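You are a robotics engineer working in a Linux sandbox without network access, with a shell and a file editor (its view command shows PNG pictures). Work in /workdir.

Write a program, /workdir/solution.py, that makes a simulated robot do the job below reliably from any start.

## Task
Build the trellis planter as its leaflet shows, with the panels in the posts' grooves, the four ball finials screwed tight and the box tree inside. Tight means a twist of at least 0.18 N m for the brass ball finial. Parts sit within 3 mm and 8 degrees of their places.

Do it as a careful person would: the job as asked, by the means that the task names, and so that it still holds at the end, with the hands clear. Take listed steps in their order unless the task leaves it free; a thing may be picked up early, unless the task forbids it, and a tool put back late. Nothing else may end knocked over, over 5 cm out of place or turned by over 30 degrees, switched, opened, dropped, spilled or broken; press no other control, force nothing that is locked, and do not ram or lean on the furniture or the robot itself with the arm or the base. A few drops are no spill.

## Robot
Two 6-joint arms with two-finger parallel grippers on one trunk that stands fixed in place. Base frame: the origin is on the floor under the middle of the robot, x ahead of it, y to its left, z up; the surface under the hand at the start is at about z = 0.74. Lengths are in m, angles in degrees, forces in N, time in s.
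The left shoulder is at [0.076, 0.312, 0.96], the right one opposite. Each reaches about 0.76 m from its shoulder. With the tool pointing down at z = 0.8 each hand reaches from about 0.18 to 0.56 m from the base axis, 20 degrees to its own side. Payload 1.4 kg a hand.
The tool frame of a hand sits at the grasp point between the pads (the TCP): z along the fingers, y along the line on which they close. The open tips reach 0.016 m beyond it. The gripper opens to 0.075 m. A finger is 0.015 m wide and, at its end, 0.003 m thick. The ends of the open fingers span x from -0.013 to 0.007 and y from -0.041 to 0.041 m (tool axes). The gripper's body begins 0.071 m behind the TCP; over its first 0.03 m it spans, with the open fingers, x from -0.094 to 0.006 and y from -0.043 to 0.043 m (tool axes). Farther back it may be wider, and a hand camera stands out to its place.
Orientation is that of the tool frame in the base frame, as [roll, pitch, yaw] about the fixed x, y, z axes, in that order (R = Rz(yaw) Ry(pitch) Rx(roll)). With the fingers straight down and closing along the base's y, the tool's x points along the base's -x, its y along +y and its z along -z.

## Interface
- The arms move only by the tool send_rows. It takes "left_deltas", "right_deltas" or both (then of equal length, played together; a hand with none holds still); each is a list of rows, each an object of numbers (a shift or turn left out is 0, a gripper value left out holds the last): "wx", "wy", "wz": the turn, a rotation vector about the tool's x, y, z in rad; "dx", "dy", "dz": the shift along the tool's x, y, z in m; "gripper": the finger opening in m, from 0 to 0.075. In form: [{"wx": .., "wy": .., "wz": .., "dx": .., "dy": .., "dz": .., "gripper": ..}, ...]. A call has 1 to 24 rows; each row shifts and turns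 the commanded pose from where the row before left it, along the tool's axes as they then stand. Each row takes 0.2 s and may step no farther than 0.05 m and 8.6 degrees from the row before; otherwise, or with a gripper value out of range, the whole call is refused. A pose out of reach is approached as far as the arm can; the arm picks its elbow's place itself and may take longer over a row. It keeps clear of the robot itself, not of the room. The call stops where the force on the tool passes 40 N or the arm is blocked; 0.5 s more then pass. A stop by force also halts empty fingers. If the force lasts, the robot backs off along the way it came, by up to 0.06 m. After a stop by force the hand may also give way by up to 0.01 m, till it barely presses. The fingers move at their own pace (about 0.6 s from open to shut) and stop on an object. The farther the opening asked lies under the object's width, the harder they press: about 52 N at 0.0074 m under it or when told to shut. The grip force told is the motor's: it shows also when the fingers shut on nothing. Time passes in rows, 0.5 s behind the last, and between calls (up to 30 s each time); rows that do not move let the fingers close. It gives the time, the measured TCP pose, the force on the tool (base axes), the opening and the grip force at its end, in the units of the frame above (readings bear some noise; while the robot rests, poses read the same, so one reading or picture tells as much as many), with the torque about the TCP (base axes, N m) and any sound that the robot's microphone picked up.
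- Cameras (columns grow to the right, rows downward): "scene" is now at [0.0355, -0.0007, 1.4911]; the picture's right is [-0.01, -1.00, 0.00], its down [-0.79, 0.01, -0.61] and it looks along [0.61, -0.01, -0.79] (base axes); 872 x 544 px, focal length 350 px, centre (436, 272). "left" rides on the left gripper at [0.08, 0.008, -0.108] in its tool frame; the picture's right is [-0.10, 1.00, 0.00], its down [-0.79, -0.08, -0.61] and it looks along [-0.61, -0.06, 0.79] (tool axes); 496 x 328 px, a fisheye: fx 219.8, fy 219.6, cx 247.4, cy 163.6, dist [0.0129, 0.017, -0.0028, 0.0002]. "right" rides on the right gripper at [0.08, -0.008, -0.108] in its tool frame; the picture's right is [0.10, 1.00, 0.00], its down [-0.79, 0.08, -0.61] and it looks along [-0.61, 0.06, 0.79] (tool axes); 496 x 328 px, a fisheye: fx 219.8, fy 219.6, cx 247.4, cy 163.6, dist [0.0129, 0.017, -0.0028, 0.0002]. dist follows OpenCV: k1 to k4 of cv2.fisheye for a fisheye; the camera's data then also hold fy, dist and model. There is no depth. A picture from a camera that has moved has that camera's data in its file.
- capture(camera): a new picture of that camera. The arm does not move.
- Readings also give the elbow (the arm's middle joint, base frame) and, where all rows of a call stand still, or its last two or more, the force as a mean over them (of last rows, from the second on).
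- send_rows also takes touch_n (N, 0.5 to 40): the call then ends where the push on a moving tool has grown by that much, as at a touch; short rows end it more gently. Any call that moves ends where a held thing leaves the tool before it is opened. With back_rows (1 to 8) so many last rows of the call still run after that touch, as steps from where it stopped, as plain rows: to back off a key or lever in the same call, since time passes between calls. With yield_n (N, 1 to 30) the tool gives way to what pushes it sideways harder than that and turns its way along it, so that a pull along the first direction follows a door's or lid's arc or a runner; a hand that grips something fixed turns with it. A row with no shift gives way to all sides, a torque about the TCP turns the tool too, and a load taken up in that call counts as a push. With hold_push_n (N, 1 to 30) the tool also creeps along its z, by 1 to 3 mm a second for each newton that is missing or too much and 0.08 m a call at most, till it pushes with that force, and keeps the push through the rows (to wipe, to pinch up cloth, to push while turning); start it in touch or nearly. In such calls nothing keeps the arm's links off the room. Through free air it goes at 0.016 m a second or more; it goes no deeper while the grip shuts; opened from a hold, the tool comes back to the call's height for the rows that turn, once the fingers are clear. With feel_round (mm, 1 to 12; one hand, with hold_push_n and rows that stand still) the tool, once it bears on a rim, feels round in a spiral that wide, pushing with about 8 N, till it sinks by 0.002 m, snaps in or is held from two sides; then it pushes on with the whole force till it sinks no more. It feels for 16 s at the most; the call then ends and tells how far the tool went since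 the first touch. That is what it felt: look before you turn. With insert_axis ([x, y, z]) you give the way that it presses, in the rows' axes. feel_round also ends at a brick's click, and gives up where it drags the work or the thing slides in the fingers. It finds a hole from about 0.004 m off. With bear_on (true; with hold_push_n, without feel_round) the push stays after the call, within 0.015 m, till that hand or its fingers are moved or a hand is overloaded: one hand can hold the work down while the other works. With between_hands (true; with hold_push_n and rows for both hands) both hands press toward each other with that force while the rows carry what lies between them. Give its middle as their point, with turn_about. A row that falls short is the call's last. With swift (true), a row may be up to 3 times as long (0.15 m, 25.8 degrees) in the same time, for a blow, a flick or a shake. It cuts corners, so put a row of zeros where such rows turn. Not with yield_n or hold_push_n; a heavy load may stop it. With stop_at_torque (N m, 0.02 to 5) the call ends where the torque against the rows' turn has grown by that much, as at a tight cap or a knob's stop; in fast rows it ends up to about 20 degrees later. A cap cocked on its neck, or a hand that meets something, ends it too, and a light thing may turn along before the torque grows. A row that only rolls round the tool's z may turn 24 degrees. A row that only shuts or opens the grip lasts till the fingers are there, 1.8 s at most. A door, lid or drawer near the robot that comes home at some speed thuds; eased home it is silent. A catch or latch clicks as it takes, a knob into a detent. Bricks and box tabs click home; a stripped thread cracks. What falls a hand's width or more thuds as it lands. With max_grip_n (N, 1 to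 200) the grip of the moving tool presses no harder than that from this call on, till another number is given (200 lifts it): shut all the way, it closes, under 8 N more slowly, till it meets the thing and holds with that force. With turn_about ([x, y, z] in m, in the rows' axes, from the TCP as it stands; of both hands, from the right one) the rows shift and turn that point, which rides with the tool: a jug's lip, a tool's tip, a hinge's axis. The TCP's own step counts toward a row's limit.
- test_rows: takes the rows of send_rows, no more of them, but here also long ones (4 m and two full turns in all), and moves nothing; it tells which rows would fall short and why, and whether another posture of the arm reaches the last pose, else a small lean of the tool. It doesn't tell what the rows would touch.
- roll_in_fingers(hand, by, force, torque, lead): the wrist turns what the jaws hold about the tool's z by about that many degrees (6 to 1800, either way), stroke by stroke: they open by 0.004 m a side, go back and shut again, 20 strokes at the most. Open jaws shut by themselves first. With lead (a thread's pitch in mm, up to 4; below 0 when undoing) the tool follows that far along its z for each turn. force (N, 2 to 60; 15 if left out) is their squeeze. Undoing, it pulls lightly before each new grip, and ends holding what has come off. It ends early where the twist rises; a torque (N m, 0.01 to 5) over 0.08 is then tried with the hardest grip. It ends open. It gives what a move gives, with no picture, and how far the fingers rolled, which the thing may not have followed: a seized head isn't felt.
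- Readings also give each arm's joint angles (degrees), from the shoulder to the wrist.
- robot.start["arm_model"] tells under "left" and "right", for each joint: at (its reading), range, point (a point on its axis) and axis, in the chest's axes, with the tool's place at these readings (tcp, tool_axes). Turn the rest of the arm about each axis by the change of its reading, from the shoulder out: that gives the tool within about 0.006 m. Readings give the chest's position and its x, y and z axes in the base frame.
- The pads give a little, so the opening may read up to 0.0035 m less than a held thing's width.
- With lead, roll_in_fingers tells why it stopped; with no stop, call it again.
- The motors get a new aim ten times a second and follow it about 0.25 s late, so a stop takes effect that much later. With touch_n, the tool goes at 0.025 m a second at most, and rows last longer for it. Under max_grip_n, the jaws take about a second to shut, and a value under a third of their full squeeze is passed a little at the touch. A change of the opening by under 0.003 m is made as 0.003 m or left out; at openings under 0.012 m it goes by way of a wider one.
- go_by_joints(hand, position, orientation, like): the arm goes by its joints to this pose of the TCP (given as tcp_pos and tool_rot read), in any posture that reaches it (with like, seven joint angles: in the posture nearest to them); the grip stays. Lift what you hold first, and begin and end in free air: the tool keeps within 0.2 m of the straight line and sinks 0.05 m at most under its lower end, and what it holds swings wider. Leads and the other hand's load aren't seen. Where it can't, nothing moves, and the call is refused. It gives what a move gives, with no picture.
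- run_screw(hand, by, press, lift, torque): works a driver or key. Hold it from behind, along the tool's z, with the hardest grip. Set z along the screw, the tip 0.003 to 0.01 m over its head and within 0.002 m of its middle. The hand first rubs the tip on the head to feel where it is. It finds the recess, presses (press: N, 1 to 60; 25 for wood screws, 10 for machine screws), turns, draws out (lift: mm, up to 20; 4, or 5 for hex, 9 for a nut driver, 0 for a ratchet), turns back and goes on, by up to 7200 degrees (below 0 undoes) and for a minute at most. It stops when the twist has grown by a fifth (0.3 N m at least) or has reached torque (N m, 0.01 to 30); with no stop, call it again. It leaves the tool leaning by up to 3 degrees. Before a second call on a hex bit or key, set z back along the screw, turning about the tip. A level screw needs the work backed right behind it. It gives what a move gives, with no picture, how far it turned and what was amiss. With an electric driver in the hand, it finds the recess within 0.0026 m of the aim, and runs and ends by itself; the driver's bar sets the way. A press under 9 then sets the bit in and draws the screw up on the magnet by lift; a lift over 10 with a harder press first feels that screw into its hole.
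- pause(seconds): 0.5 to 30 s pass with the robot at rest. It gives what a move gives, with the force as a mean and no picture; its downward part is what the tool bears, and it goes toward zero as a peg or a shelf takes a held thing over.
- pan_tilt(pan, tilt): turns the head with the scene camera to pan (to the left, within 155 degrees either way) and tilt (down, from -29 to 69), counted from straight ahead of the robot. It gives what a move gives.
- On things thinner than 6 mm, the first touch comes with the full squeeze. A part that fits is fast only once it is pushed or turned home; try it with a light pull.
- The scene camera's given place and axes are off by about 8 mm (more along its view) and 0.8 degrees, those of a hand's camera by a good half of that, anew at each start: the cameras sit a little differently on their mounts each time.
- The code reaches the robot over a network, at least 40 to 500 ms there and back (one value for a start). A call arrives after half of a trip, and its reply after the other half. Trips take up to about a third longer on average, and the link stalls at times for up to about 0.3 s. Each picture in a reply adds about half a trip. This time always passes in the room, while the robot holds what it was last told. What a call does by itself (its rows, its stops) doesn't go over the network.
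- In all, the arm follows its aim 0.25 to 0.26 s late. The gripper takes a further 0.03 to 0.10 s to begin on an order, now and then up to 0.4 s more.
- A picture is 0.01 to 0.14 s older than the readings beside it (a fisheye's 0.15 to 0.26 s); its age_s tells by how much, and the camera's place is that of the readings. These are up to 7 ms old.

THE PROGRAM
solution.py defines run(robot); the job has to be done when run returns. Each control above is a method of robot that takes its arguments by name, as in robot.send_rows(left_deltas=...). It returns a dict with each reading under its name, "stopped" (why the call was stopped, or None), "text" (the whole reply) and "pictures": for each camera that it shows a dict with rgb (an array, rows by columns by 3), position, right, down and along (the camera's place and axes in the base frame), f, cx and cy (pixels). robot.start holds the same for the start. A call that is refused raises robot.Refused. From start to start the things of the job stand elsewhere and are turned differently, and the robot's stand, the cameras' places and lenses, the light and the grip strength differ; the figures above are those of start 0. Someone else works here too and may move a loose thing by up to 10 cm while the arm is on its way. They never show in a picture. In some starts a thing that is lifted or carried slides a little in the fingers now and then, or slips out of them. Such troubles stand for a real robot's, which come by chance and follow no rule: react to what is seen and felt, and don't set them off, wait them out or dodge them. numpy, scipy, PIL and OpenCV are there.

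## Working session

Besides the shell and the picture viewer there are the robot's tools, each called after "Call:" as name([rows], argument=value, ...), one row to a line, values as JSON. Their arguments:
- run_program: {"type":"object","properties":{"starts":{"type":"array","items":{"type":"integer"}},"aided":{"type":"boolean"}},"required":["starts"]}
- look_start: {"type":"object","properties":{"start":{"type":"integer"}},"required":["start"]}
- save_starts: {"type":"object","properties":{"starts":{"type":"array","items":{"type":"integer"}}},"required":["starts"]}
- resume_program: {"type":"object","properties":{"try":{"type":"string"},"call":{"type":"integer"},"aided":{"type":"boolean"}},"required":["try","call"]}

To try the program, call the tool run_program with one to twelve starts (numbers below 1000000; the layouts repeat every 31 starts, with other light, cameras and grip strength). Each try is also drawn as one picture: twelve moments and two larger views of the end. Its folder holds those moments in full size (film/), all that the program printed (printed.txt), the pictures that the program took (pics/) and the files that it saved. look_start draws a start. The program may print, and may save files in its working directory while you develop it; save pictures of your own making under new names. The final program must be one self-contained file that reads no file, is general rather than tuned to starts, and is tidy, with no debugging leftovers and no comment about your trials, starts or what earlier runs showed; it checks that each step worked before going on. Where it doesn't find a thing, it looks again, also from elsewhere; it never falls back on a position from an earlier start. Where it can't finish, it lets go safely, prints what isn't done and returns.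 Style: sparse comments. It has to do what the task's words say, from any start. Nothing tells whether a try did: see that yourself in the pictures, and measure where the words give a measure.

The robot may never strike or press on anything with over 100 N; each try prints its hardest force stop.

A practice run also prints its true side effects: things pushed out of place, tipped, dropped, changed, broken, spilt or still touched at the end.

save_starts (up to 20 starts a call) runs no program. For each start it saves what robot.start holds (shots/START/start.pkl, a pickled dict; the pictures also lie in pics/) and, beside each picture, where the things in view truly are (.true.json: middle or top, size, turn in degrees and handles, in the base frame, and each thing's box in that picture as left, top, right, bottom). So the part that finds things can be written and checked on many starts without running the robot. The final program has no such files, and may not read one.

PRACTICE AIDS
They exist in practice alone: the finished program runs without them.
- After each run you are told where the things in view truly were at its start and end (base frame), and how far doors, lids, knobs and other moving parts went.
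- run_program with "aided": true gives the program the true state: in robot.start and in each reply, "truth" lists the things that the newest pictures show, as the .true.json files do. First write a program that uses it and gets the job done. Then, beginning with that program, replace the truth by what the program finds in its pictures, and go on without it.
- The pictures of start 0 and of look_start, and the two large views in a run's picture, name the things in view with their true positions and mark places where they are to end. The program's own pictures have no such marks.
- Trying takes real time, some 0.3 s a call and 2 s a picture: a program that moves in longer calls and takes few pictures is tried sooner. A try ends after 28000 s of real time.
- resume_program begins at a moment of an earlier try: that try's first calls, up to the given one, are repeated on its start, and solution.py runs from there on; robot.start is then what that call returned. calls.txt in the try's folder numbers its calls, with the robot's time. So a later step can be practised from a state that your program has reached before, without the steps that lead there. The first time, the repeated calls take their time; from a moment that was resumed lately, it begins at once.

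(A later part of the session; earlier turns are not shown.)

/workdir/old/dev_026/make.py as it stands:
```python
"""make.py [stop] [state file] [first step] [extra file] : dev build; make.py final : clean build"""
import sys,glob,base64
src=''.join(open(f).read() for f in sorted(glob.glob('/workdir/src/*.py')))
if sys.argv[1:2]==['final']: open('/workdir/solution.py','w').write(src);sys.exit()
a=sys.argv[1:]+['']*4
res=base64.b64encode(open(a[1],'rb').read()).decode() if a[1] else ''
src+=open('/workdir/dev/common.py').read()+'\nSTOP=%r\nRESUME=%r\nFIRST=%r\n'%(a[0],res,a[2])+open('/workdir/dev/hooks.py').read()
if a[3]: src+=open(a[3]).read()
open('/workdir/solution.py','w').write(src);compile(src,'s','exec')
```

```bash
cd /workdir; cat src/g_search.py src/e_survey.py
```

```text
# ---------------------------------------------------------------- finding parts, also fallen ones

HEAD_POSES = ((0, 62), (12, 55), (-12, 55))
SEARCH_AREA, FARTHEST_MOVE = ((0.2, 0.76), (-0.58, 0.58)), 0.16
ANYWHERE = doubt((100, 100, 0.3), (0.1, 0.1, 3.5))
RESTING, LEANING = doubt((4, 4, 2), (2, 2, 7)), doubt((6, 6, 8), (14, 14, 8))
UPRIGHT, AGAIN = doubt((2, 2, 0.5), (0.3, 0.3, 3)), doubt(3, 4)
CENTRES = {'post': POST_LENGTH / 2, 'panel': PANEL_HEIGHT / 2, 'rim': 5 * MM, 'finial': BALL_HEIGHT, 'tree': 60 * MM}
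GRIP_HEIGHTS = {'post': (18 * MM, 43 * MM, 68 * MM), 'finial': (BALL_HEIGHT,), 'tree': (CROWN_HEIGHT,)}
LYING = {'post': shift(z=12 * MM) @ turn('y', 90) @ shift(z=-CENTRES['post']),
         'panel': shift(z=3 * MM) @ turn('x', 90) @ shift(z=-CENTRES['panel']),
         'finial': shift(z=13.5 * MM) @ turn('y', 80) @ shift(z=-CENTRES['finial']),
         'tree': shift(z=36 * MM) @ turn('y', 82) @ shift(z=-CENTRES['tree'])}
END_FOR_END = {'post': standing(0, 0, POST_LENGTH, 90) @ turn('x', 180),
               'panel': shift(z=PANEL_HEIGHT) @ turn('x', 180), 'rim': shift(z=10 * MM) @ turn('x', 180)}


def attitudes(kind):
    """The ways in which a part can rest on a flat top."""
    upright = {'post': 90, 'panel': 180, 'rim': 90}.get(kind, 1)
    lying = {'post': 180, 'panel': 180, 'rim': 0}.get(kind, 360)
    return ([turn('z', yaw) for yaw in range(0, upright, 15)]
            + [turn('z', yaw) @ LYING[kind] for yaw in range(0, lying, 15)])


def centre_of(part, pose=None):
    return apply(part.pose if pose is None else pose, CENTRES[part.kind] * UP)


def ranked(guesses):
    return sorted(guesses, key=lambda guess: guess[0] @ (-1, 0.35, -0.04))


def in_place(offset):
    return np.hypot(*offset[:2]) < 2.7 * MM and abs(offset[2]) < 4 * MM


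def fallen(part):
    return tilt_of(part.pose) > (55 if part.kind in ('panel', 'rim') else 30)


class Searcher(Cell):

    def overview(self, pan, tilt):
        self.clear_way()
        self.robot.pan_tilt(pan=pan, tilt=tilt)
        picture = self.robot.capture(camera='scene')['pictures']['scene']
        self.neck.local = camera_pose(picture)
        return Overview(picture, self.eye)

    def put(self, view, root, pose, spread):
        root.local, root.pivot = pose, np.eye(4)
        self.estimate.forget(root, spread)
        self.estimate.pin(view, root, 2.0)

    def locate(self, view, root):
        """Searches the table for a thing by its colours, and confirms it by its edges."""
        span = {'rack': 360, 'tree': 2}.get(root.kind, 90)
        ways = [standing(0, 0, REST_TOP * (root is self.rim), yaw_of(root.pose) + yaw) for yaw in range(-span // 2, span // 2, 6)]
        group, before, grid = self.group(root), self.estimate.state(), table_grid(*SEARCH_AREA, 0.008)
        if root.sure:
            grid = grid[np.linalg.norm(grid - root.at, axis=1) < FARTHEST_MOVE]
        best, found = 0.5, None
        for score, pose in view.places(group, ways, grid, 4):
            self.put(view, root, pose, ANYWHERE)
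            share = self.estimate.find(view, group, self.things, best) if score > 0.25 and best < 0.8 else 0.0
            if share > best:
                best, found = share, self.estimate.state()
            self.estimate.restore(before)
        self.estimate.restore(found or before)
        return found is not None

    def locate_balls(self, view, balls):
        """Shares the brass balls that a picture shows out among the finials. Returns those that got one."""
        others = [thing for thing in self.things if thing not in balls]
        places = view.places(balls[:1], [np.eye(4)], table_grid(*SEARCH_AREA, 0.003), 12)
        places = [pose for score, pose in places if score > 0.35 and not any(
            thing.shape.hides(apply(inv(thing.pose), self.eye.at), apply(inv(thing.pose) @ pose, [BALL_HEIGHT * UP]))
            for thing in others)][:len(balls)]
        gaps = [[np.linalg.norm(ball.at - pose[:3, 3]) for pose in places] for ball in balls]
        pairs = [(i, j) for i, j in zip(*linear_sum_assignment(np.sqrt(gaps))) if gaps[i][j] < FARTHEST_MOVE or not balls[i].sure]
        for i, j in pairs:
            self.put(view, balls[i], places[j], doubt((100, 100, 0.2), 0))
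        return [balls[i] for i, _ in pairs]

    def survey(self):
        """Finds whatever stands loose on the table, looking again from other sides if need be."""
        roots = [self.base] + [self.rack] * (len(self.group(self.rack)) > 1)
        missing = roots + [thing for thing in (self.rim, self.tree) if not thing.parent and not thing.stray]
        balls = [finial for finial in self.finials if not finial.parent]
        for pan, tilt in HEAD_POSES:
            view = self.overview(pan, tilt)
            found = [thing for thing in missing if self.locate(view, thing)]
            missing = [thing for thing in missing if thing not in found]
            seen = self.locate_balls(view, balls) if balls else []
            balls = balls if len(seen) < len(balls) else []
            for thing in found + seen:
                thing.sure = True
            if not missing and not balls:
                break
        for thing in self.things:
            thing.sure &= bool(thing.parent) or not thing.stray
        if self.table_edge is None:
            self.table_edge = view.near_edge()
        if self.rim.sure and not self.rim.parent and not self.rest.sure:
            self.rest.local, self.rest.sure = levelled(self.rim.pose), True
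        for root in roots:
            if not root.sure:
                raise Trouble(f'the {root.kind} is not to be found')

    def on_ground(self, grid):
        """Puts points down on the table, or on the flat things that cover it there."""
        grid = np.atleast_2d(grid) * [1, 1, 0] + TABLE * UP
        for thing, top in ((self.rack, RACK_TOP), (self.rest, REST_TOP), (self.rack, SLAB_TOP), (self.base, SLAB_TOP)):
            points = apply(inv(thing.pose), grid) * [1, 1, 0] + (top - 3 * MM) * UP
            grid[thing.shape.hides(100 * UP, points), 2] = TABLE + top
        return grid

    def others(self, part):
        return [thing for thing in self.things if thing.sure and thing is not part]

    def peer(self, part, spot, swing):
        """Takes a close picture of a spot, with the hand turned aside by about `swing`."""
        height, options = part.shape.skin[:, 2].max() + 0.035, []
        for arm, aside, lift, lean in itertools.product(self.arms.values(), (0, -45, 45), (0, 0.05, 0.1, 0.15), (0, 20, 35)):
            pose = self.sighting(arm, spot, aside, lean, height + lift)
            cost = 150 * lift + abs(aside - swing) / 3 + abs(lean - (35 if part.kind == 'finial' else 15)) / 4
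            options.append((cost + self.strain(arm, [pose], FULL_OPENING, [part]), (arm, pose)))
        arm, pose = self.cheapest(options)
        self.clear_way(arm)
        self.fly(arm, pose, FULL_OPENING)
        arm.line(pose)
        view = self.picture(arm, Overview)
        for root in (self.base, self.rack):
            if self.in_view(view, root):
                self.estimate.loosen(root, ON_TABLE[0][0])
                self.estimate.find(view, self.group(root), self.screens(), 0.5)
        return view.without(self.others(part))

    def lay(self, part, pose, spread):
        part.local, part.pivot = pose, inv(pose) @ shift(*centre_of(part, pose))
        self.estimate.forget(part, spread)

    def suppose(self, view, part, pose, spread, tally=0.0):
        """Fits a part to the picture, changing nothing. Returns (edges confirmed, expected, colour cover) and the pose."""
        before = self.estimate.state()
        self.lay(part, pose, spread)
        self.estimate.find(view, [part], self.screens(), 0.0)
        edges = Edges(view, part, self.screens()).measure(1.4)
        result = np.add(tally, (edges.hits(), edges.extent() + 2, view.cover(part))), part.pose
        self.estimate.restore(before)
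        return result

    def possible(self, part, pose):
        """Whether a part could be there without being inside something else."""
        skin = apply(pose, part.shape.skin)
        depths = [thing.shape.distance(apply(inv(thing.pose), skin)) for thing in self.others(part)]
        return min(skin[:, 2].min() - TABLE, *depths) > -6 * MM

    def guess(self, view, part, spot):
        """The likeliest poses of a part near a spot, from one close picture."""
        def fitted(poses, spread):
            guesses = (self.suppose(view, part, pose, spread) for pose in poses)
            return ranked(guess for guess in guesses if self.possible(part, guess[1]))

        grid = self.on_ground(table_grid(*(spot[:2, None] + [-0.08, 0.08]), 0.004))
        places = [view.places([part], [attitude], grid[grid[:, 2] == z], 1)[0]
                  for attitude in attitudes(part.kind) for z in np.unique(grid[:, 2])]
        places = sorted(places, key=lambda place: -place[0])[:26]
        poses = [pose for score, pose in places if score > max(0.3, 0.6 * places[0][0])]
        guesses = fitted(poses, RESTING)
        guesses += fitted([pose for _, pose in guesses[:3]] + poses[:3], LEANING)
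        if guesses and part.kind == 'finial':
            ball = centre_of(part, ranked(guesses)[0][1])
            guesses += fitted([shift(*ball - centre_of(part, way)) @ way for way in attitudes(part.kind)], doubt(2, 8))
        guesses += [self.suppose(view, part, home.pose, UPRIGHT) for home in part.homes
                    if np.linalg.norm((home.at - spot)[:2]) < 0.1]
        kept = []
        for tally, pose in ranked(guesses):
            new = all(np.linalg.norm(apply(pose - other, [[0, 0, 0], [0, 0, 0.03]])) > 0.009 for _, other in kept)
            if new and len(kept) < (8 if tilt_of(pose) < 7 else 6):
                kept.append((tally, pose))
        return kept

    def inspect(self, part, spot):
        """Looks at a spot from three sides. Returns whether the part is there."""
        view = self.peer(part, spot, 0)
        guesses = self.guess(view, part, spot)
        if not guesses or np.divide(*guesses[0][0][:2]) < 0.4:
            return False
        if part.kind == 'post':
            guesses = [self.suppose(view, part, guesses[0][1] @ turn('z', 90 * k), UPRIGHT) for k in range(4)]
        for swing in (45, -45):
            view = self.peer(part, self.on_ground(centre_of(part, guesses[0][1]))[0], swing)
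            guesses = ranked(self.suppose(view, part, pose, AGAIN, tally) for tally, pose in guesses)
        tally, pose = guesses[0]
        if np.divide(*tally[:2]) < 0.42:
            return False
        self.lay(part, pose, doubt(3, 3))
        self.estimate.find(view, [part], self.screens(), 0.0)
        self.interpret(part)
        return True

    def interpret(self, part):
        """Decides whether a part that was found again sits in one of its homes, stands or lies."""
        pose, part.sure = part.pose, True
        if part.kind in END_FOR_END and pose[2, 2] < -0.1:
            pose = pose @ END_FOR_END[part.kind]
        self.lay(part, pose, doubt(2, 2))
        if tilt_of(pose) > 7:
            return
        for home in part.homes:
            if home.parent and in_place(centre_of(part) - centre_of(part, home.pose)):
                part.parent, part.local, part.pivot = home.parent, home.local, np.eye(4)
                self.estimate.forget(part, SEATED)
                return
        foot = self.on_ground(centre_of(part))[0]
        if abs(foot[2] - pose[2, 3]) < 6 * MM:
            self.lay(part, standing(*foot, yaw_of(pose)), UPRIGHT)

    def seek(self, part):
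        """Finds a part that is not where it should be: where its colour shows, else where it was, else anywhere."""
        view = self.overview(*HEAD_POSES[self.failures % len(HEAD_POSES)]).without(self.others(part))
        places = view.places([part], attitudes(part.kind), self.on_ground(table_grid(*SEARCH_AREA, 0.006)), 6)
        places.sort(key=lambda place: min(np.linalg.norm(place[1][:3, 3] - part.at), 0.5) - place[0])
        spots = [centre_of(part, pose) for score, pose in places if score > 0.45][:3]
        spots += [part.at] + [home.at for home in part.homes]
        spots += sorted(table_grid((0.28, 0.65), (-0.42, 0.43), 0.14), key=lambda spot: np.linalg.norm(spot - part.at))[:6]
        for spot in self.on_ground(spots):
            with suppress(OutOfReach):
                if self.inspect(part, spot):
                    return
        raise Trouble(f'the {part.kind} is not to be found')

    # -------- standing parts up

    def free_spots(self, part):
        grid = table_grid((0.3, 0.56), (-0.36, 0.37), 0.04)
        points = np.vstack([thing.skin for thing in self.things if thing is not part])
        room = np.linalg.norm(grid[:, None, :2] - points[:, :2], axis=2).min(1) - np.abs(part.shape.skin[:, :2]).max()
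        return distinct(grid[np.argsort(-room)][:max((room > 0.05).sum(), 4)], 1.0, 0.07, 10)

    def landings(self, arm, part, hold, spots):
        """Costs and poses for setting a part down: upright, or else lying handier for the next try."""
        ways = [np.eye(4)] + [END_FOR_END['post']] * (part.kind == 'post')
        ways += [LYING[part.kind] @ turn('z', 90 * k) for k in range(4) if part.kind in GRIP_HEIGHTS]
        ways = [way for way in ways if (way @ hold)[2, 2] < -0.5 and abs((way @ hold)[2, 1]) < 0.3]
        for way, spot, yaw in itertools.product(ways, spots, range(0, 360, 20)):
            pose = standing(*spot, yaw) @ way
            if arm.margin(pose @ hold) > 4:
                cost = self.strain(arm, [pose @ hold], OPENINGS[part.kind], [part]) + self.strain(arm, [raised(pose @ hold, 0.06)])
                if abs(way[2, 2]) < 0.5 and cost < UNFIT:
                    again = shift(*apply(pose, GRIP_HEIGHTS[part.kind][-1] * UP)) @ pointing(yaw + 180, 42)
                    cost += 100 + max(20 - arm.margin(again), 0)
                yield cost, pose

    def set_down(self, arm):
        """Puts the held part on a free spot of the table, if need be just as it hangs."""
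        part, spots = arm.held, self.free_spots(arm.held)
        options = list(self.landings(arm, part, arm.hold, spots))
        for spot in spots:
            tool = shift(*spot) @ pointing(bearing(arm.side, spot), 15)
            tool = raised(tool, TABLE - self.lowest(arm, tool))
            options.append((500 + self.strain(arm, [tool], OPENINGS[part.kind]), tool @ inv(arm.hold)))
        pose = self.cheapest(options)
        self.fly(arm, pose @ arm.hold)
        for height in (0.04, 0.012):
            arm.line(raised(pose, height) @ arm.hold)
            with suppress(Trouble):
                self.look(arm)
        arm.line(raised(pose, -3 * MM) @ arm.hold, free=False, speed=0.01)
        part.sure, part.stray, part.homes = False, True, []
        self.let_go(arm, None, pose, doubt(3, 3))
        arm.rise(0.05)

    def stand_up(self, part):
        """Takes a lying part at such a slant that the wrist can turn it upright."""
        if part.kind not in GRIP_HEIGHTS:
            raise Trouble(f'the {part.kind} lies flat, too wide for the fingers')
        spots, options = self.free_spots(part), []
        level = max((turn('z', 90 * k) @ turn('y', -tilt_of(part.pose)) for k in range(4)), key=lambda T: (part.pose @ T)[2, 2])
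        skews = (0,) if part.kind == 'post' else (0, -20, 20, -45, 45, -65, 65)
        for arm, height, half, skew, lean in itertools.product(
                self.arms.values(), GRIP_HEIGHTS[part.kind], (0, 180), skews, (-35, -28, 0, 20, 35, 42, 50)):
            hold = shift(z=height) @ level @ pointing(half + skew, lean) @ shift(3 * MM, 0, -6 * MM)
            cost = self.strain(arm, [raised(part.pose @ hold, h) for h in (0, 0.03, 0.06)], OPENINGS[part.kind], [part])
            options.append((cost + abs(skew) / 2, arm, hold))
        options = [(cost + min((toll for toll, _ in self.landings(arm, part, hold, spots)), default=UNFIT), (arm, hold))
                   for cost, arm, hold in options if cost < UNFIT]
        arm, hold = self.cheapest(options)
        self.take(arm, part, hold, partial(self.set_down, arm))


# ---------------------------------------------------------------- finding things by colour

# Mean and spread of each colour against the table's wood: logs of red/green, blue/green and green.
TINTS = {'wood': ((0.0, 0.0, 0.0), (0.09, 0.12, 0.8)),
         'slate': ((-0.26, 0.38, -0.4), (0.09, 0.12, 0.4)),
         'green': ((-0.46, -0.08, -0.3), (0.16, 0.25, 1.0)),
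         'white': ((-0.13, 0.22, 0.35), (0.1, 0.13, 0.4)),
         'board': ((0.14, -0.06, -0.2), (0.06, 0.12, 0.6)),
         'brass': ((0.18, -1.0, -0.3), (0.22, 0.35, 0.9)),
         'clay': ((0.42, -0.15, -0.7), (0.16, 0.22, 0.8))}


def table_grid(xs, ys, step):
    xs, ys = np.arange(*xs, step), np.arange(*ys, step)
    return np.stack(np.meshgrid(xs, ys, [TABLE], indexing='ij'), -1).reshape(-1, 3)


class Overview(View):
    """A picture of the table, sorted into colours."""

    def __init__(self, picture, camera):
        super().__init__(picture, camera)
        image = cv2.GaussianBlur(self.rgb, (0, 0), 0.8) + 4
        table = self.pixels(table_grid((0.22, 0.7), (-0.45, 0.45), 0.01))
        shown = self.look_up(image, table[self.look_up(self.usable, table) > 0])
        brightness = shown.sum(1)
        wood = np.median(shown[brightness >= 0.5 * np.percentile(brightness, 75)], axis=0)
        red, green, blue = np.moveaxis(np.log(image / wood), 2, 0)
        colour = np.stack([red - green, blue - green, green], -1)
        self.tints = {name: np.exp(-0.5 * (((colour - mean) / spread) ** 2).sum(2)) * self.usable
                      for name, (mean, spread) in TINTS.items()}

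    def near_edge(self):
        """The x at which the table begins in front of the robot."""
        grid = table_grid((0.1, 0.4), (-0.1, 0.1), 0.002)
        wood = self.look_up(self.tints['wood'], self.pixels(grid))
        xs = np.unique(grid[:, 0])
        return xs[np.cumsum(wood.reshape(len(xs), -1).mean(1) - 0.3).argmin()]

    def silhouette(self, thing):
        mask = np.zeros_like(self.usable)
        for corners in thing.shape.hulls:
            cv2.fillConvexPoly(mask, cv2.convexHull(self.pixels(apply(thing.pose, corners)).round().astype(np.int32)), 1)
        return mask

    def without(self, things):
        """Fades the colours of things that are known to be there."""
        for thing in things:
            mask = cv2.dilate(self.silhouette(thing), np.ones((7, 7), np.uint8)) > 0
            for tint in {paint[0] for paint in thing.shape.paints}:
                self.tints[tint][mask] *= 0.25
        return self

    def cover(self, thing):
        """How many more pixels of a thing's silhouette have one of its colours than have not."""
        mask = self.silhouette(thing) * self.usable > 0
        return np.sign(np.max([self.tints[paint[0]][mask] for paint in thing.shape.paints], axis=0) - 0.05).sum()

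    def places(self, bodies, attitudes, grid, count):
        """The best (score, pose) pairs for the first body, with the others fixed to it."""
        paints = [(tint, apply(inv(bodies[0].pose) @ body.pose, spots), weight)
                  for body in bodies for tint, spots, weight in body.shape.paints]
        scores = np.zeros((len(attitudes), len(grid)))
        for score, attitude in zip(scores, attitudes):
            for tint, spots, weight in paints:
                pixels = self.pixels(grid[:, None] + apply(attitude, spots))
                score += weight * self.look_up(self.tints[tint], pixels).mean(1)
        best, found = scores.max(0) / sum(max(weight, 0) for _, _, weight in paints), []
        for _ in range(count):
            i = best.argmax()
            found.append((best[i], shift(*grid[i]) @ attitudes[scores[:, i].argmax()]))
            best[np.linalg.norm(grid - grid[i], axis=1) < 0.03] = -np.inf
        return found
```

```bash
cd /workdir; cat src/c_estimate.py; cat dev/hooks.py; cat dev/make.py
```

```text
# ---------------------------------------------------------------- pictures

EDGE_NOISE, LEAST_EDGE = 1.2, 8.0


class View:
    """A picture and the frame of the camera that took it."""

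    def __init__(self, picture, camera):
        self.camera = camera
        self.rgb = picture['rgb'].astype(np.float32)
        self.focal = np.array([picture['f'], picture.get('fy', picture['f'])])
        self.centre = np.array([picture['cx'], picture['cy']]) - 0.5
        self.dist = picture.get('dist')
        self.maps = {}
        self.usable = np.zeros(self.rgb.shape[:2], np.uint8)
        self.usable[4:-4, 4:-4] = 1
        if self.dist is not None:
            rows, cols = np.indices(self.usable.shape)
            self.usable[np.hypot(cols - self.centre[0], rows - self.centre[1]) > 1.09 * self.focal[0]] = 0
        self.faint = np.interp(np.median(self.rgb[self.usable > 0]), (50, 100), (5.0, 8.0))

    def bend(self, theta):
        k, t2 = self.dist, theta ** 2
        return theta * (1 + t2 * (k[0] + t2 * (k[1] + t2 * (k[2] + t2 * k[3]))))

    def lens(self, points):
        """Pixels of points given in the camera's frame."""
        if self.dist is None:
            return points[..., :2] / np.maximum(points[..., 2:], 1e-3) * self.focal + self.centre
        r = np.maximum(np.hypot(points[..., 0], points[..., 1]), 1e-9)
        scale = self.bend(np.minimum(np.arctan2(r, points[..., 2]), 1.6)) / r
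        return points[..., :2] * scale[..., None] * self.focal + self.centre

    def pixels(self, points):
        return self.lens(apply(inv(self.camera.pose), points))

    def look_up(self, image, pixels):
        height, width = image.shape[:2]
        cols = np.clip(pixels[..., 0] + 0.5, 0, width - 1).astype(int)
        rows = np.clip(pixels[..., 1] + 0.5, 0, height - 1).astype(int)
        return image[rows, cols]

    def sample(self, image, pixels):
        flat = pixels.reshape(len(pixels), -1, 2).astype(np.float32)
        values = cv2.remap(image, flat, None, cv2.INTER_CUBIC, borderMode=cv2.BORDER_REPLICATE)
        return values.reshape(pixels.shape[:-1] + image.shape[2:])

    def edge_maps(self, blur):
        """How clearly the picture has an edge, for each of eight directions of its normal."""
        if blur not in self.maps:
            smooth = cv2.GaussianBlur(self.rgb, (0, 0), 0.8)
            gx, gy = cv2.Sobel(smooth, -1, 1, 0, scale=1 / 8), cv2.Sobel(smooth, -1, 0, 1, scale=1 / 8)
            xx, xy, yy = (gx * gx).sum(2), (gx * gy).sum(2), (gy * gy).sum(2)
            clear = self.usable / (xx + yy + self.faint ** 2) / 0.6
            layers = []
            for a in np.arange(8) * np.pi / 4:
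                layer = np.maximum((xx - yy) * np.cos(a) + 2 * xy * np.sin(a) - 0.4 * (xx + yy), 0) * clear
                layer = cv2.GaussianBlur(layer.astype(np.float32), (0, 0), blur)
                layers.append(layer - 0.7 * cv2.GaussianBlur(layer, (0, 0), 3 * blur + 3))
            self.maps[blur] = np.stack(layers, -1)
        return self.maps[blur]

    def edge_scores(self, points, tangents, weights, moves, blur):
        """Mean edge evidence for the points under each of several rigid moves."""
        maps, scores = self.edge_maps(blur), []
        to_camera = (inv(self.camera.pose) @ moves).astype(np.float32)
        both = np.vstack([points, points + MM * tangents]).astype(np.float32)
        for part in np.array_split(to_camera, len(moves) * len(points) // 200000 + 1):
            uv = self.lens(both @ part[:, :3, :3].transpose(0, 2, 1) + part[:, None, :3, 3])
            uv, along = uv[:, :len(points)], uv[:, len(points):] - uv[:, :len(points)]
            layer = np.rint(np.arctan2(along[..., 0], -along[..., 1]) * 8 / np.pi).astype(int) % 8
            cols = np.clip(uv[..., 0] + 0.5, 0, maps.shape[1] - 1).astype(int)
            rows = np.clip(uv[..., 1] + 0.5, 0, maps.shape[0] - 1).astype(int)
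            scores.append(maps[rows, cols, layer] @ weights / weights.sum())
        return np.concatenate(scores)


def camera_pose(picture):
    axes = np.column_stack([picture['right'], picture['down'], picture['along']])
    return pose_of(Rotation.from_matrix(axes).as_matrix(), picture['position'])


class Edges:
    """The edge samples of one body that a view should show."""

    def __init__(self, view, body, screens):
        self.view, self.body = view, body
        pose, eye = body.pose, view.camera.at
        rows = body.shape.edges_from(apply(inv(pose), eye))
        world, tangents = apply(pose, rows[:, :3]), rows[:, 3:6] @ pose[:3, :3].T
        uv = view.pixels(world)
        along = (view.pixels(world + 1e-4 * tangents) - uv) / 1e-4
        keep = view.look_up(view.usable, uv) > 0
        for screen in {body, *screens}:
            to_screen = inv(screen.pose)
            keep[keep] = ~screen.shape.hides(apply(to_screen, eye), apply(to_screen, world[keep]))
        density = np.clip(np.linalg.norm(along, axis=1) * body.shape.spacing / 2.5, 0.1, 1.3)
        self.points, self.tangents, self.uv = rows[keep, :3], tangents[keep], uv[keep]
        self.normal, self.weight = unit(along[keep, ::-1] * [1, -1]), (rows[:, 6] * density)[keep]
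        self.found, self.strength = self.uv.copy(), np.zeros(len(self.uv))

    def world(self):
        return apply(self.body.pose, self.points)

    def measure(self, reach):
        """Finds, across each sample, the likeliest edge of the picture."""
        if not len(self.uv):
            return self
        s = np.arange(-np.ceil(reach) - 1.5, np.ceil(reach) + 1.6, 0.5)
        tangent = self.normal[:, ::-1] * [1, -1]
        grid = (self.uv[:, None, None] + s[None, :, None, None] * self.normal[:, None, None]
                + np.array([-1.2, 0, 1.2])[None, None, :, None] * tangent[:, None, None])
        profile = self.view.sample(self.view.rgb, grid).mean(2)
        slope = np.linalg.norm(profile[:, 3:] + profile[:, 2:-1] - profile[:, 1:-2] - profile[:, :-3], axis=2) / 2
        s = (s[1:-2] + s[2:-1]) / 2
        before, peak, after = slope[:, :-2], slope[:, 1:-1], slope[:, 2:]
        offset = s[1:-1] + 0.25 * (before - after) / np.minimum(before - 2 * peak + after, -1e-6)
        strength = peak ** 2 / (peak ** 2 + self.view.faint ** 2) * ((peak >= before) & (peak > after))
        score = strength * np.sqrt(peak) * np.exp(-(offset / reach) ** 2 * 1.5) * (np.abs(offset) < reach + 0.5)
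        best = np.arange(len(score)), score.argmax(1)
        self.strength = strength[best] * (score[best] > 0)
        self.found = self.uv + self.normal * np.where(self.strength > 0, offset[best], 0)[:, None]
        return self

    def misses(self):
        return ((self.found - self.view.pixels(self.world())) * self.normal).sum(1)

    def slopes(self, about):
        """How far each sample moves across its edge for a shift of the body and a turn about a point."""
        world = self.world()
        uv = self.view.pixels(world + 1e-5 * np.eye(4, 3, -1)[:, None])
        slope = ((uv[1:] - uv[0]) * self.normal).sum(2).T / 1e-5
        return np.c_[slope, np.cross(world - about, slope)]

    def extent(self):
        return float(self.weight.sum())

    def hits(self):
        return float((self.weight * self.strength * (np.abs(self.misses()) < 1.0)).sum())


def agreement(sets):
    """The share of the expected edges that the picture confirms."""
    return sum(edges.hits() for edges in sets) / (sum(edges.extent() for edges in sets) + 2.0)


# ---------------------------------------------------------------- estimating poses

def doubt(shifts, turns):
    """Standard deviations of a pose, from mm and degrees."""
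    return np.r_[np.broadcast_to(shifts, 3) * MM, np.radians(np.broadcast_to(turns, 3))]


class Frame:
    """A pose on a parent frame. Its errors are a shift and a turn about `pivot`, in its own axes."""

    def __init__(self, parent, local, shape=None, pivot=(0.0, 0.0, 0.0)):
        self.parent, self.local, self.shape, self.pivot = parent, local, shape, shift(*pivot)

    @property
    def pose(self):
        return self.local if self.parent is None else self.parent.pose @ self.local

    @property
    def at(self):
        return self.pose[:3, 3]

    def move(self, step):
        self.local = self.local @ self.pivot @ step_pose(step) @ inv(self.pivot)

    def twists(self, about):
        frame = self.pose @ self.pivot
        axes = frame[:3, :3]
        return np.block([[axes, np.cross(axes.T, about - frame[:3, 3]).T], [np.zeros((3, 3)), axes]])


class JointErrors(Frame):
    """The tool's frame; its errors are those of the arm's joint readings, in degrees."""

    def __init__(self, parent, arm):
        super().__init__(parent, np.zeros(6))
        self.arm = arm

    @property
    def pose(self):
        return self.arm.pose

    def move(self, step):
        self.local = self.local + step

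    def twists(self, about):
        return joint_twists(self.arm.side, self.arm.joints, about) * np.pi / 180


class Estimate:
    """A Kalman filter over all uncertain frames, fed by the edges that the pictures show."""

    def __init__(self):
        self.slots, self.cov = {}, np.zeros((0, 0))
        self.random = np.random.default_rng(0)

    def forget(self, frame, spread, keep=0.0):
        """Sets how uncertain a frame is; `keep` is the share of its old error that stays."""
        if frame not in self.slots:
            self.slots[frame] = slice(len(self.cov), len(self.cov) + 6)
            self.cov = block_diag(self.cov, np.zeros((6, 6)))
        slot = self.slots[frame]
        self.cov[slot] *= np.reshape(keep, (-1, 1))
        self.cov[:, slot] *= keep
        self.cov[slot, slot] += np.diag(np.square(spread))
        return frame

    def loosen(self, frame, spread):
        self.forget(frame, spread, 1.0)

    def twists(self, frame, about):
        result = np.zeros((6, len(self.cov)))
        while frame is not None:
            if frame in self.slots:
                result[:, self.slots[frame]] = frame.twists(about)
            frame = frame.parent
        return result

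    def relative(self, body, other, about):
        return self.twists(body, about) - self.twists(other, about)

    def move(self, step):
        for frame, slot in self.slots.items():
            if step[slot].any():
                frame.move(step[slot])

    def state(self):
        return [frame.local for frame in self.slots], self.cov.copy()

    def restore(self, state):
        for frame, local in zip(self.slots, state[0]):
            frame.local = local
        self.cov = state[1].copy()

    def pin(self, view, body, pixels):
        """Takes the body's place in the picture as known to so many pixels."""
        uv = view.pixels(body.at + 1e-5 * np.eye(4, 3, -1))
        slopes = (uv[1:] - uv[0]).T / 1e-5 @ self.relative(body, view.camera, body.at)[:3]
        shared = self.cov @ slopes.T
        self.cov = self.cov - shared @ np.linalg.solve(slopes @ shared + pixels ** 2 * np.eye(2), shared.T)

    def candidates(self, view, bodies, screens, count=3):
        """The likeliest places of the bodies, taken as one, each as a move in the world."""
        sets = [Edges(view, body, screens) for body in bodies]
        points, tangents = np.vstack([e.world() for e in sets]), np.vstack([e.tangents for e in sets])
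        weights = np.concatenate([e.weight for e in sets])
        if weights.sum() < LEAST_EDGE:
            return []
        some = self.random.permutation(len(points))[:160]
        points, tangents, weights, centre = points[some], tangents[some], weights[some], points.mean(0)
        relative = self.relative(bodies[0], view.camera, centre)
        root = np.linalg.cholesky(relative @ self.cov @ relative.T + 1e-13 * np.eye(6))
        flow = (view.pixels(points + 1e-3 * (root[:3].T[:, None] + np.cross(root[3:].T[:, None], points - centre)))
                - view.pixels(points)).reshape(6, -1) / 1e-3
        power, axes = np.linalg.eigh(flow @ flow.T / len(points))
        size = np.sqrt(np.maximum(power, 1e-6))
        if size.max() < 0.6:
            return [np.eye(4)]

        def moves(draws):
            twists = draws @ (root @ axes).T
            result = np.tile(np.eye(4), (len(draws), 1, 1))
            result[:, :3, :3] = Rotation.from_rotvec(twists[:, 3:]).as_matrix()
            result[:, :3, 3] = centre + twists[:, :3] - result[:, :3, :3] @ centre
            return result

        def ranked(draws, blur):
            scores = view.edge_scores(points, tangents, weights, moves(draws), blur)
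            return draws[np.argsort(0.001 * (draws ** 2).sum(1) - scores)]

        blur = 1.3 if np.prod(1 + 2.5 * size) < 15000 else 2.6
        total = int(np.clip(np.prod(1 + 3.2 * size / blur), 300, 25000))
        draws = ranked(self.random.normal(0, 1.4, (total, 6)) * (size > 0.3), blur)
        for stride in (blur, 0.8):
            seeds = distinct(draws, size, 2.0, 16)
            near = self.random.normal(0, 1, (80, 1, 6)) * np.minimum(0.6 * stride / size, 0.7)
            draws = ranked(np.vstack([seeds, (seeds + near).reshape(-1, 6)]), 1.3)
        return moves(distinct(draws, size, 3.0, count))

    def displace(self, view, body, move):
        """Makes the least change of the unknowns that moves the body so against the camera."""
        wanted, total = inv(view.camera.pose) @ move @ body.pose, np.zeros(len(self.cov))
        for _ in range(2):
            goal, pose = view.camera.pose @ wanted, body.pose
            twist = np.r_[goal[:3, 3] - pose[:3, 3], Rotation.from_matrix(goal[:3, :3] @ pose[:3, :3].T).as_rotvec()]
            relative = self.relative(body, view.camera, pose[:3, 3])
            spread = relative @ self.cov @ relative.T + np.diag(doubt(0.2, 0.1) ** 2)
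            step = self.cov @ relative.T @ np.linalg.solve(spread, twist)
            self.move(step)
            total += step
        return total

    def fit(self, view, bodies, screens, change):
        """Lays the bodies' edges on the picture's and tells how well they agree."""
        identity = np.eye(len(self.cov))
        for reach in (3.0, 2.0, 1.4, 1.4):
            sets = [Edges(view, body, screens).measure(reach) for body in bodies]
            for scale in (0.5 * reach, 0.3 * reach):
                information, pull = np.zeros_like(self.cov), np.zeros(len(self.cov))
                for edges in sets:
                    about, miss = edges.body.at, edges.misses()
                    relative, slopes = self.relative(edges.body, view.camera, about), edges.slopes(about)
                    weight = edges.weight * edges.strength / (1 + (miss / scale) ** 2) / EDGE_NOISE ** 2
                    information += relative.T @ (slopes.T * weight) @ slopes @ relative
                    pull += relative.T @ (slopes.T @ (weight * miss))
                system = identity + self.cov @ information
                wanted = np.linalg.solve(system, self.cov @ (pull + information @ change))
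                self.move(wanted - change)
                change = wanted
        cov = np.linalg.solve(system, self.cov)
        self.cov = (cov + cov.T) / 2
        return agreement(sets)

    def find(self, view, bodies, screens, least):
        """Looks for the bodies near where they are expected, and keeps what it learns if they are there."""
        before = self.state()
        best, found = 0.0, before
        for move in self.candidates(view, bodies, screens):
            share = self.fit(view, bodies, screens, self.displace(view, bodies[0], move))
            if share > best + 0.01:
                best, found = share, self.state()
            self.restore(before)
        if best >= least:
            self.restore(found)
        return best


def distinct(draws, scale, gap, count):
    """The first draws that lie at least `gap` apart."""
    chosen, draws = [], draws[:3000]
    while len(draws) and len(chosen) < count:
        chosen.append(draws[0])
        draws = draws[np.linalg.norm((draws - draws[0]) * scale, axis=1) > gap]
    return np.array(chosen)

import traceback
_G={'truth':{},'troubles':[]}
import builtins as _b, sys as _sys
_log=open('log.txt','w',buffering=1)
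def log(*a): _b.print(*a,file=_log)
class _Stop(Exception): pass
class _Rec:
    def __init__(s,robot):
        s._r=robot;s.start=robot.start;s.Refused=robot.Refused;s.n=0
    def __getattr__(s,name):
        f=getattr(s._r,name)
        def call(**k):
            try: r=f(**k)
            except s.Refused as e: log('   !! REFUSED',name,e);raise
            s.n+=1
            ex=[l for l in r.get('text','').split('\n') if l and not l.startswith(('time:','stops so far','left_','right_','chest','head pan','left joints allow','right joints allow'))]
            if name!='capture' and (ex or r.get('stopped')): log('   !!',s.n,name,r.get('stopped'),ex)
            if name=='capture': _G['pic']=s.n
            if r.get('truth') is not None: _G['truth']=r['truth']
            if 'right_force' in r: _G['last']=r
            return r
        return call
def truth_of(thing,base=None):
    if not _G['truth']: return ''
    kind=thing.kind
    h={'post':.043,'panel':.0425,'rim':.005,'finial':.0165,'tree':.0975,'base':.0665}[kind]
    c=apply(thing.pose,[0,0,h]);T=[t for t in _G['truth'] if kind in t['name']]
    if not T: return ''
    t=min(T,key=lambda t:np.linalg.norm(t['centre']-c))
    b=[t for t in _G['truth'] if t['name']=='slate base']
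    if base is None or not b: return 'mine %s TRUE %s yaw %s tilt %s'%(c.round(3),t['centre'],t['yaw'],t['tilt'])
    B=standing(*b[0]['centre'][:2],TABLE+h,b[0]['yaw'])
    return 'TRUE %s yaw %.0f tilt %s'%(np.round(apply(inv(B),t['centre'])*1000,1),wrap(t['yaw']-b[0]['yaw'],90),t['tilt'])
def _dump(job,view,bodies,screens,kinds,a):
    pickle.dump(dict(after=dumps((job,view.camera,bodies,screens)),png=cv2.imencode('.png',view.rgb.astype(np.uint8))[1],focal=view.focal,centre=view.centre,dist=view.dist,truth=_G['truth'],kinds=kinds,a=a),open('look%03d.pkl'%_G['k'],'wb'))
_find=Estimate.find
def _find2(self,view,bodies,screens,least):
    if _G.get('quiet'): return _find(self,view,bodies,screens,least)
    job=_G['job'];_G['k']=_G.get('k',0)+1
    before=[inv(view.camera.pose)@b.pose for b in bodies[:1]];t0=_time.process_time()
    a=_find(self,view,bodies,screens,least)
    kinds='+'.join(sorted({getattr(b,'kind','finger') for b in bodies}))
    d=step_between(before[0]@bodies[0].pivot,inv(view.camera.pose)@bodies[0].pose@bodies[0].pivot)
    log('   look %d call %d %s %.2f moved %s %s (%.1fs)'%(_G['k'],job.robot.n,kinds,a,np.round(d[:3]*1000,1),np.round(np.degrees(d[3:]),1),_time.process_time()-t0))
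    if a>=least or _G.get('k0')!=job.robot.n: _dump(job,view,bodies,screens,kinds,a)
    _G['k0']=job.robot.n
    return a
Estimate.find=_find2
def _wrap(cls,name,before=None,after=None):
    f=getattr(cls,name)
    def g(self,*a,**k):
        if before: before(self,*a,**k)
        r=f(self,*a,**k)
        if after: after(self,r,*a,**k)
        return r
    g.__name__=name;setattr(cls,name,g)
def _note(tag,fit):
    fresh=_G.get('pic')==_G['job'].robot.n
    log(tag,np.round(fit.aside[:2]*1000,1),np.round(fit.offset*1000,1),'tilt %.1f'%tilt_of(fit.part.pose),truth_of(fit.part,fit.base) if fresh else '')
_wrap(Fitting,'__init__',after=lambda s,r,*a:_G.update(fit=s))
_wrap(Fitting,'missed',before=lambda s:_note('missed',s))
_wrap(Fitting,'lower',after=lambda s,r,h:_note('down',s))
_wrap(Builder,'check',after=lambda s,r,fit:_note('seen',fit))
_wrap(Cell,'look',after=lambda s,r,arm,*a,**k:len(a)<2 and _G.get('fit') and _G['fit'].part is arm.held and _note('seen',_G['fit']))
_wrap(Cell,'take',before=lambda s,arm,part,hold,errand,grasp=None:log('way',arm.side,part.kind,brief(part.pose),'tool',brief(part.pose@(hold if grasp is None else grasp))),after=lambda s,r,arm,*a:log('gap',arm.gap))
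_wrap(Cell,'attach',before=lambda *a:_G.update(fit=None))
_wrap(Builder,'leave',before=lambda s,arm,*a:_G.update(left=arm.held),after=lambda s,r,arm,seat,*a:log('seated',_G['left'].kind,brief(inv(seat)@_G['left'].local),truth_of(_G['left'],s.base)))
_wrap(Builder,'pull',before=lambda s,arm,hold,legs,drift:log('pull',arm.side,brief(hold),len(legs),drift,brief(s.base.pose)))
_wrap(Arm,'roll',after=lambda s,r,*a:log('rolled',r,truth_of(_G['job'].focus,_G['job'].base)))
_wrap(Arm,'settle',after=lambda s,r,goal:log('settled',s.side,np.round(step_between(s.pose,goal)[:3]*1000,1),'q',s.joints.round()))
_wrap(Searcher,'suppose',before=lambda *a:_G.update(quiet=1),after=lambda s,r,view,part,pose,*a:(_G.update(quiet=0),log('      guess',brief(pose),'->',brief(r[1]),r[0].round(1),'%.2f merit %.1f'%(np.divide(*r[0][:2]),r[0]@(1,-.35,.04)))))
def _peered(s,r,part,spot,swing):
    arm=[a for a in s.arms.values() if a.camera is r.camera][0]
    _G['k']+=1;log('peer',_G['k'],arm.side,spot.round(3),brief(arm.pose));_dump(s,r,[part],s.screens(),'peer',0)
_wrap(Searcher,'peer',after=_peered)
_wrap(Searcher,'interpret',after=lambda s,r,part:log('FOUND',part.kind,part.parent and part.parent.kind,brief(part.pose),'tilt %.0f'%tilt_of(part.pose),truth_of(part)))
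_cheapest=Cell.cheapest
def _cheapest2(self,options):
    options=list(options);log('cost %.0f of %d'%(min([o[0] for o in options],default=-1),sum(o[0]<UNFIT for o in options)));return _cheapest(self,options)
Cell.cheapest=_cheapest2
_follow=Arm.follow
_moves=[]
def _follow2(self,path,**k):
    start=self.joints;sag,fr=self.sag.copy(),self.friction.copy()
    try: return _follow(self,path,**k)
    finally: _moves.append(dict(side=self.side,start=start,path=np.array(path),end=self.joints,sag=sag,friction=fr,k=k,n=_G['job'].robot.n,held=self.held and self.held.kind,force=np.r_[_G['last'][self.side+'_force'],_G['last'][self.side+'_moment']]))
Arm.follow=_follow2
_next=Builder.next_step
def _next2(job):
    step=_next(job)
    if not step: log('== end call',job.robot.n);return
    name=getattr(step,'func',step).__name__;done=len(job.group(job.base))+len(job.tight)-1
    _G['name']='%s/%d'%(name,done)
    log('==',_G['name'],'call',job.robot.n,'t %.0f'%_G.get('last',{}).get('time',0),'real %.0f'%(_time.time()-_G['t0']))
    open('state_%04d.bin'%job.robot.n,'wb').write(dumps((job,job.robot.n)))
    if STOP in(_G['name'],name) or _G.get('stop') and _G['stop'](job,name): raise _Stop
    def logged():
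        try: step()
        except Exception as e:
            _G['troubles'].append(_G['name']+': '+str(e));log('TROUBLE',_G['name'],e,'call',job.robot.n);traceback.print_exc(file=_log,limit=-4)
            log('gaps',[a.gap for a in job.arms.values()],'q',[a.joints.round() for a in job.arms.values()],'truth',[(t['name'][-8:],t['centre'],t['yaw'],t['tilt']) for t in _G['truth']])
            raise
    return logged
Builder.next_step=_next2
import warnings;warnings.simplefilter('ignore')
def scenario(job): pass
def run(robot):
    np.set_printoptions(suppress=True,linewidth=200,precision=3)
    rec=_Rec(robot);_G['t0']=_time.time()
    if RESUME: job,rec.n=loads(base64.b64decode(RESUME),rec);_G['k']=500
    else: job=Builder(rec)
    _G['job']=job
    try: scenario(job);job.build()
    except _Stop: pass
    except Exception: traceback.print_exc(file=_log);_b.print(traceback.format_exc()[-300:])
    for a in job.arms.values(): log(a.side,'errors',a.errors.local,'friction',a.friction,'sag',a.sag)
    T=_G['troubles'];_b.print('reached',_G.get('name'),'troubles',T[:6],len(T),'cpu %.0f'%_time.process_time())
    pickle.dump(_moves,open('moves.pkl','wb'))
"""make.py [stop] [state file] [extra file] : dev build; make.py final : clean build"""
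import sys,glob,base64
src=''.join(open(f).read() for f in sorted(glob.glob('/workdir/src/*.py')))
if sys.argv[1:2]==['final']: open('/workdir/solution.py','w').write(src);sys.exit()
a=sys.argv[1:]+['']*4
res=base64.b64encode(open(a[1],'rb').read()).decode() if a[1] else ''
src+=open('/workdir/dev/common.py').read()+'\nSTOP=%r\nRESUME=%r\n'%(a[0],res)+open('/workdir/dev/hooks.py').read()
if a[2]: src+=open(a[2]).read()
open('/workdir/solution.py','w').write(src);compile(src,'s','exec')
```

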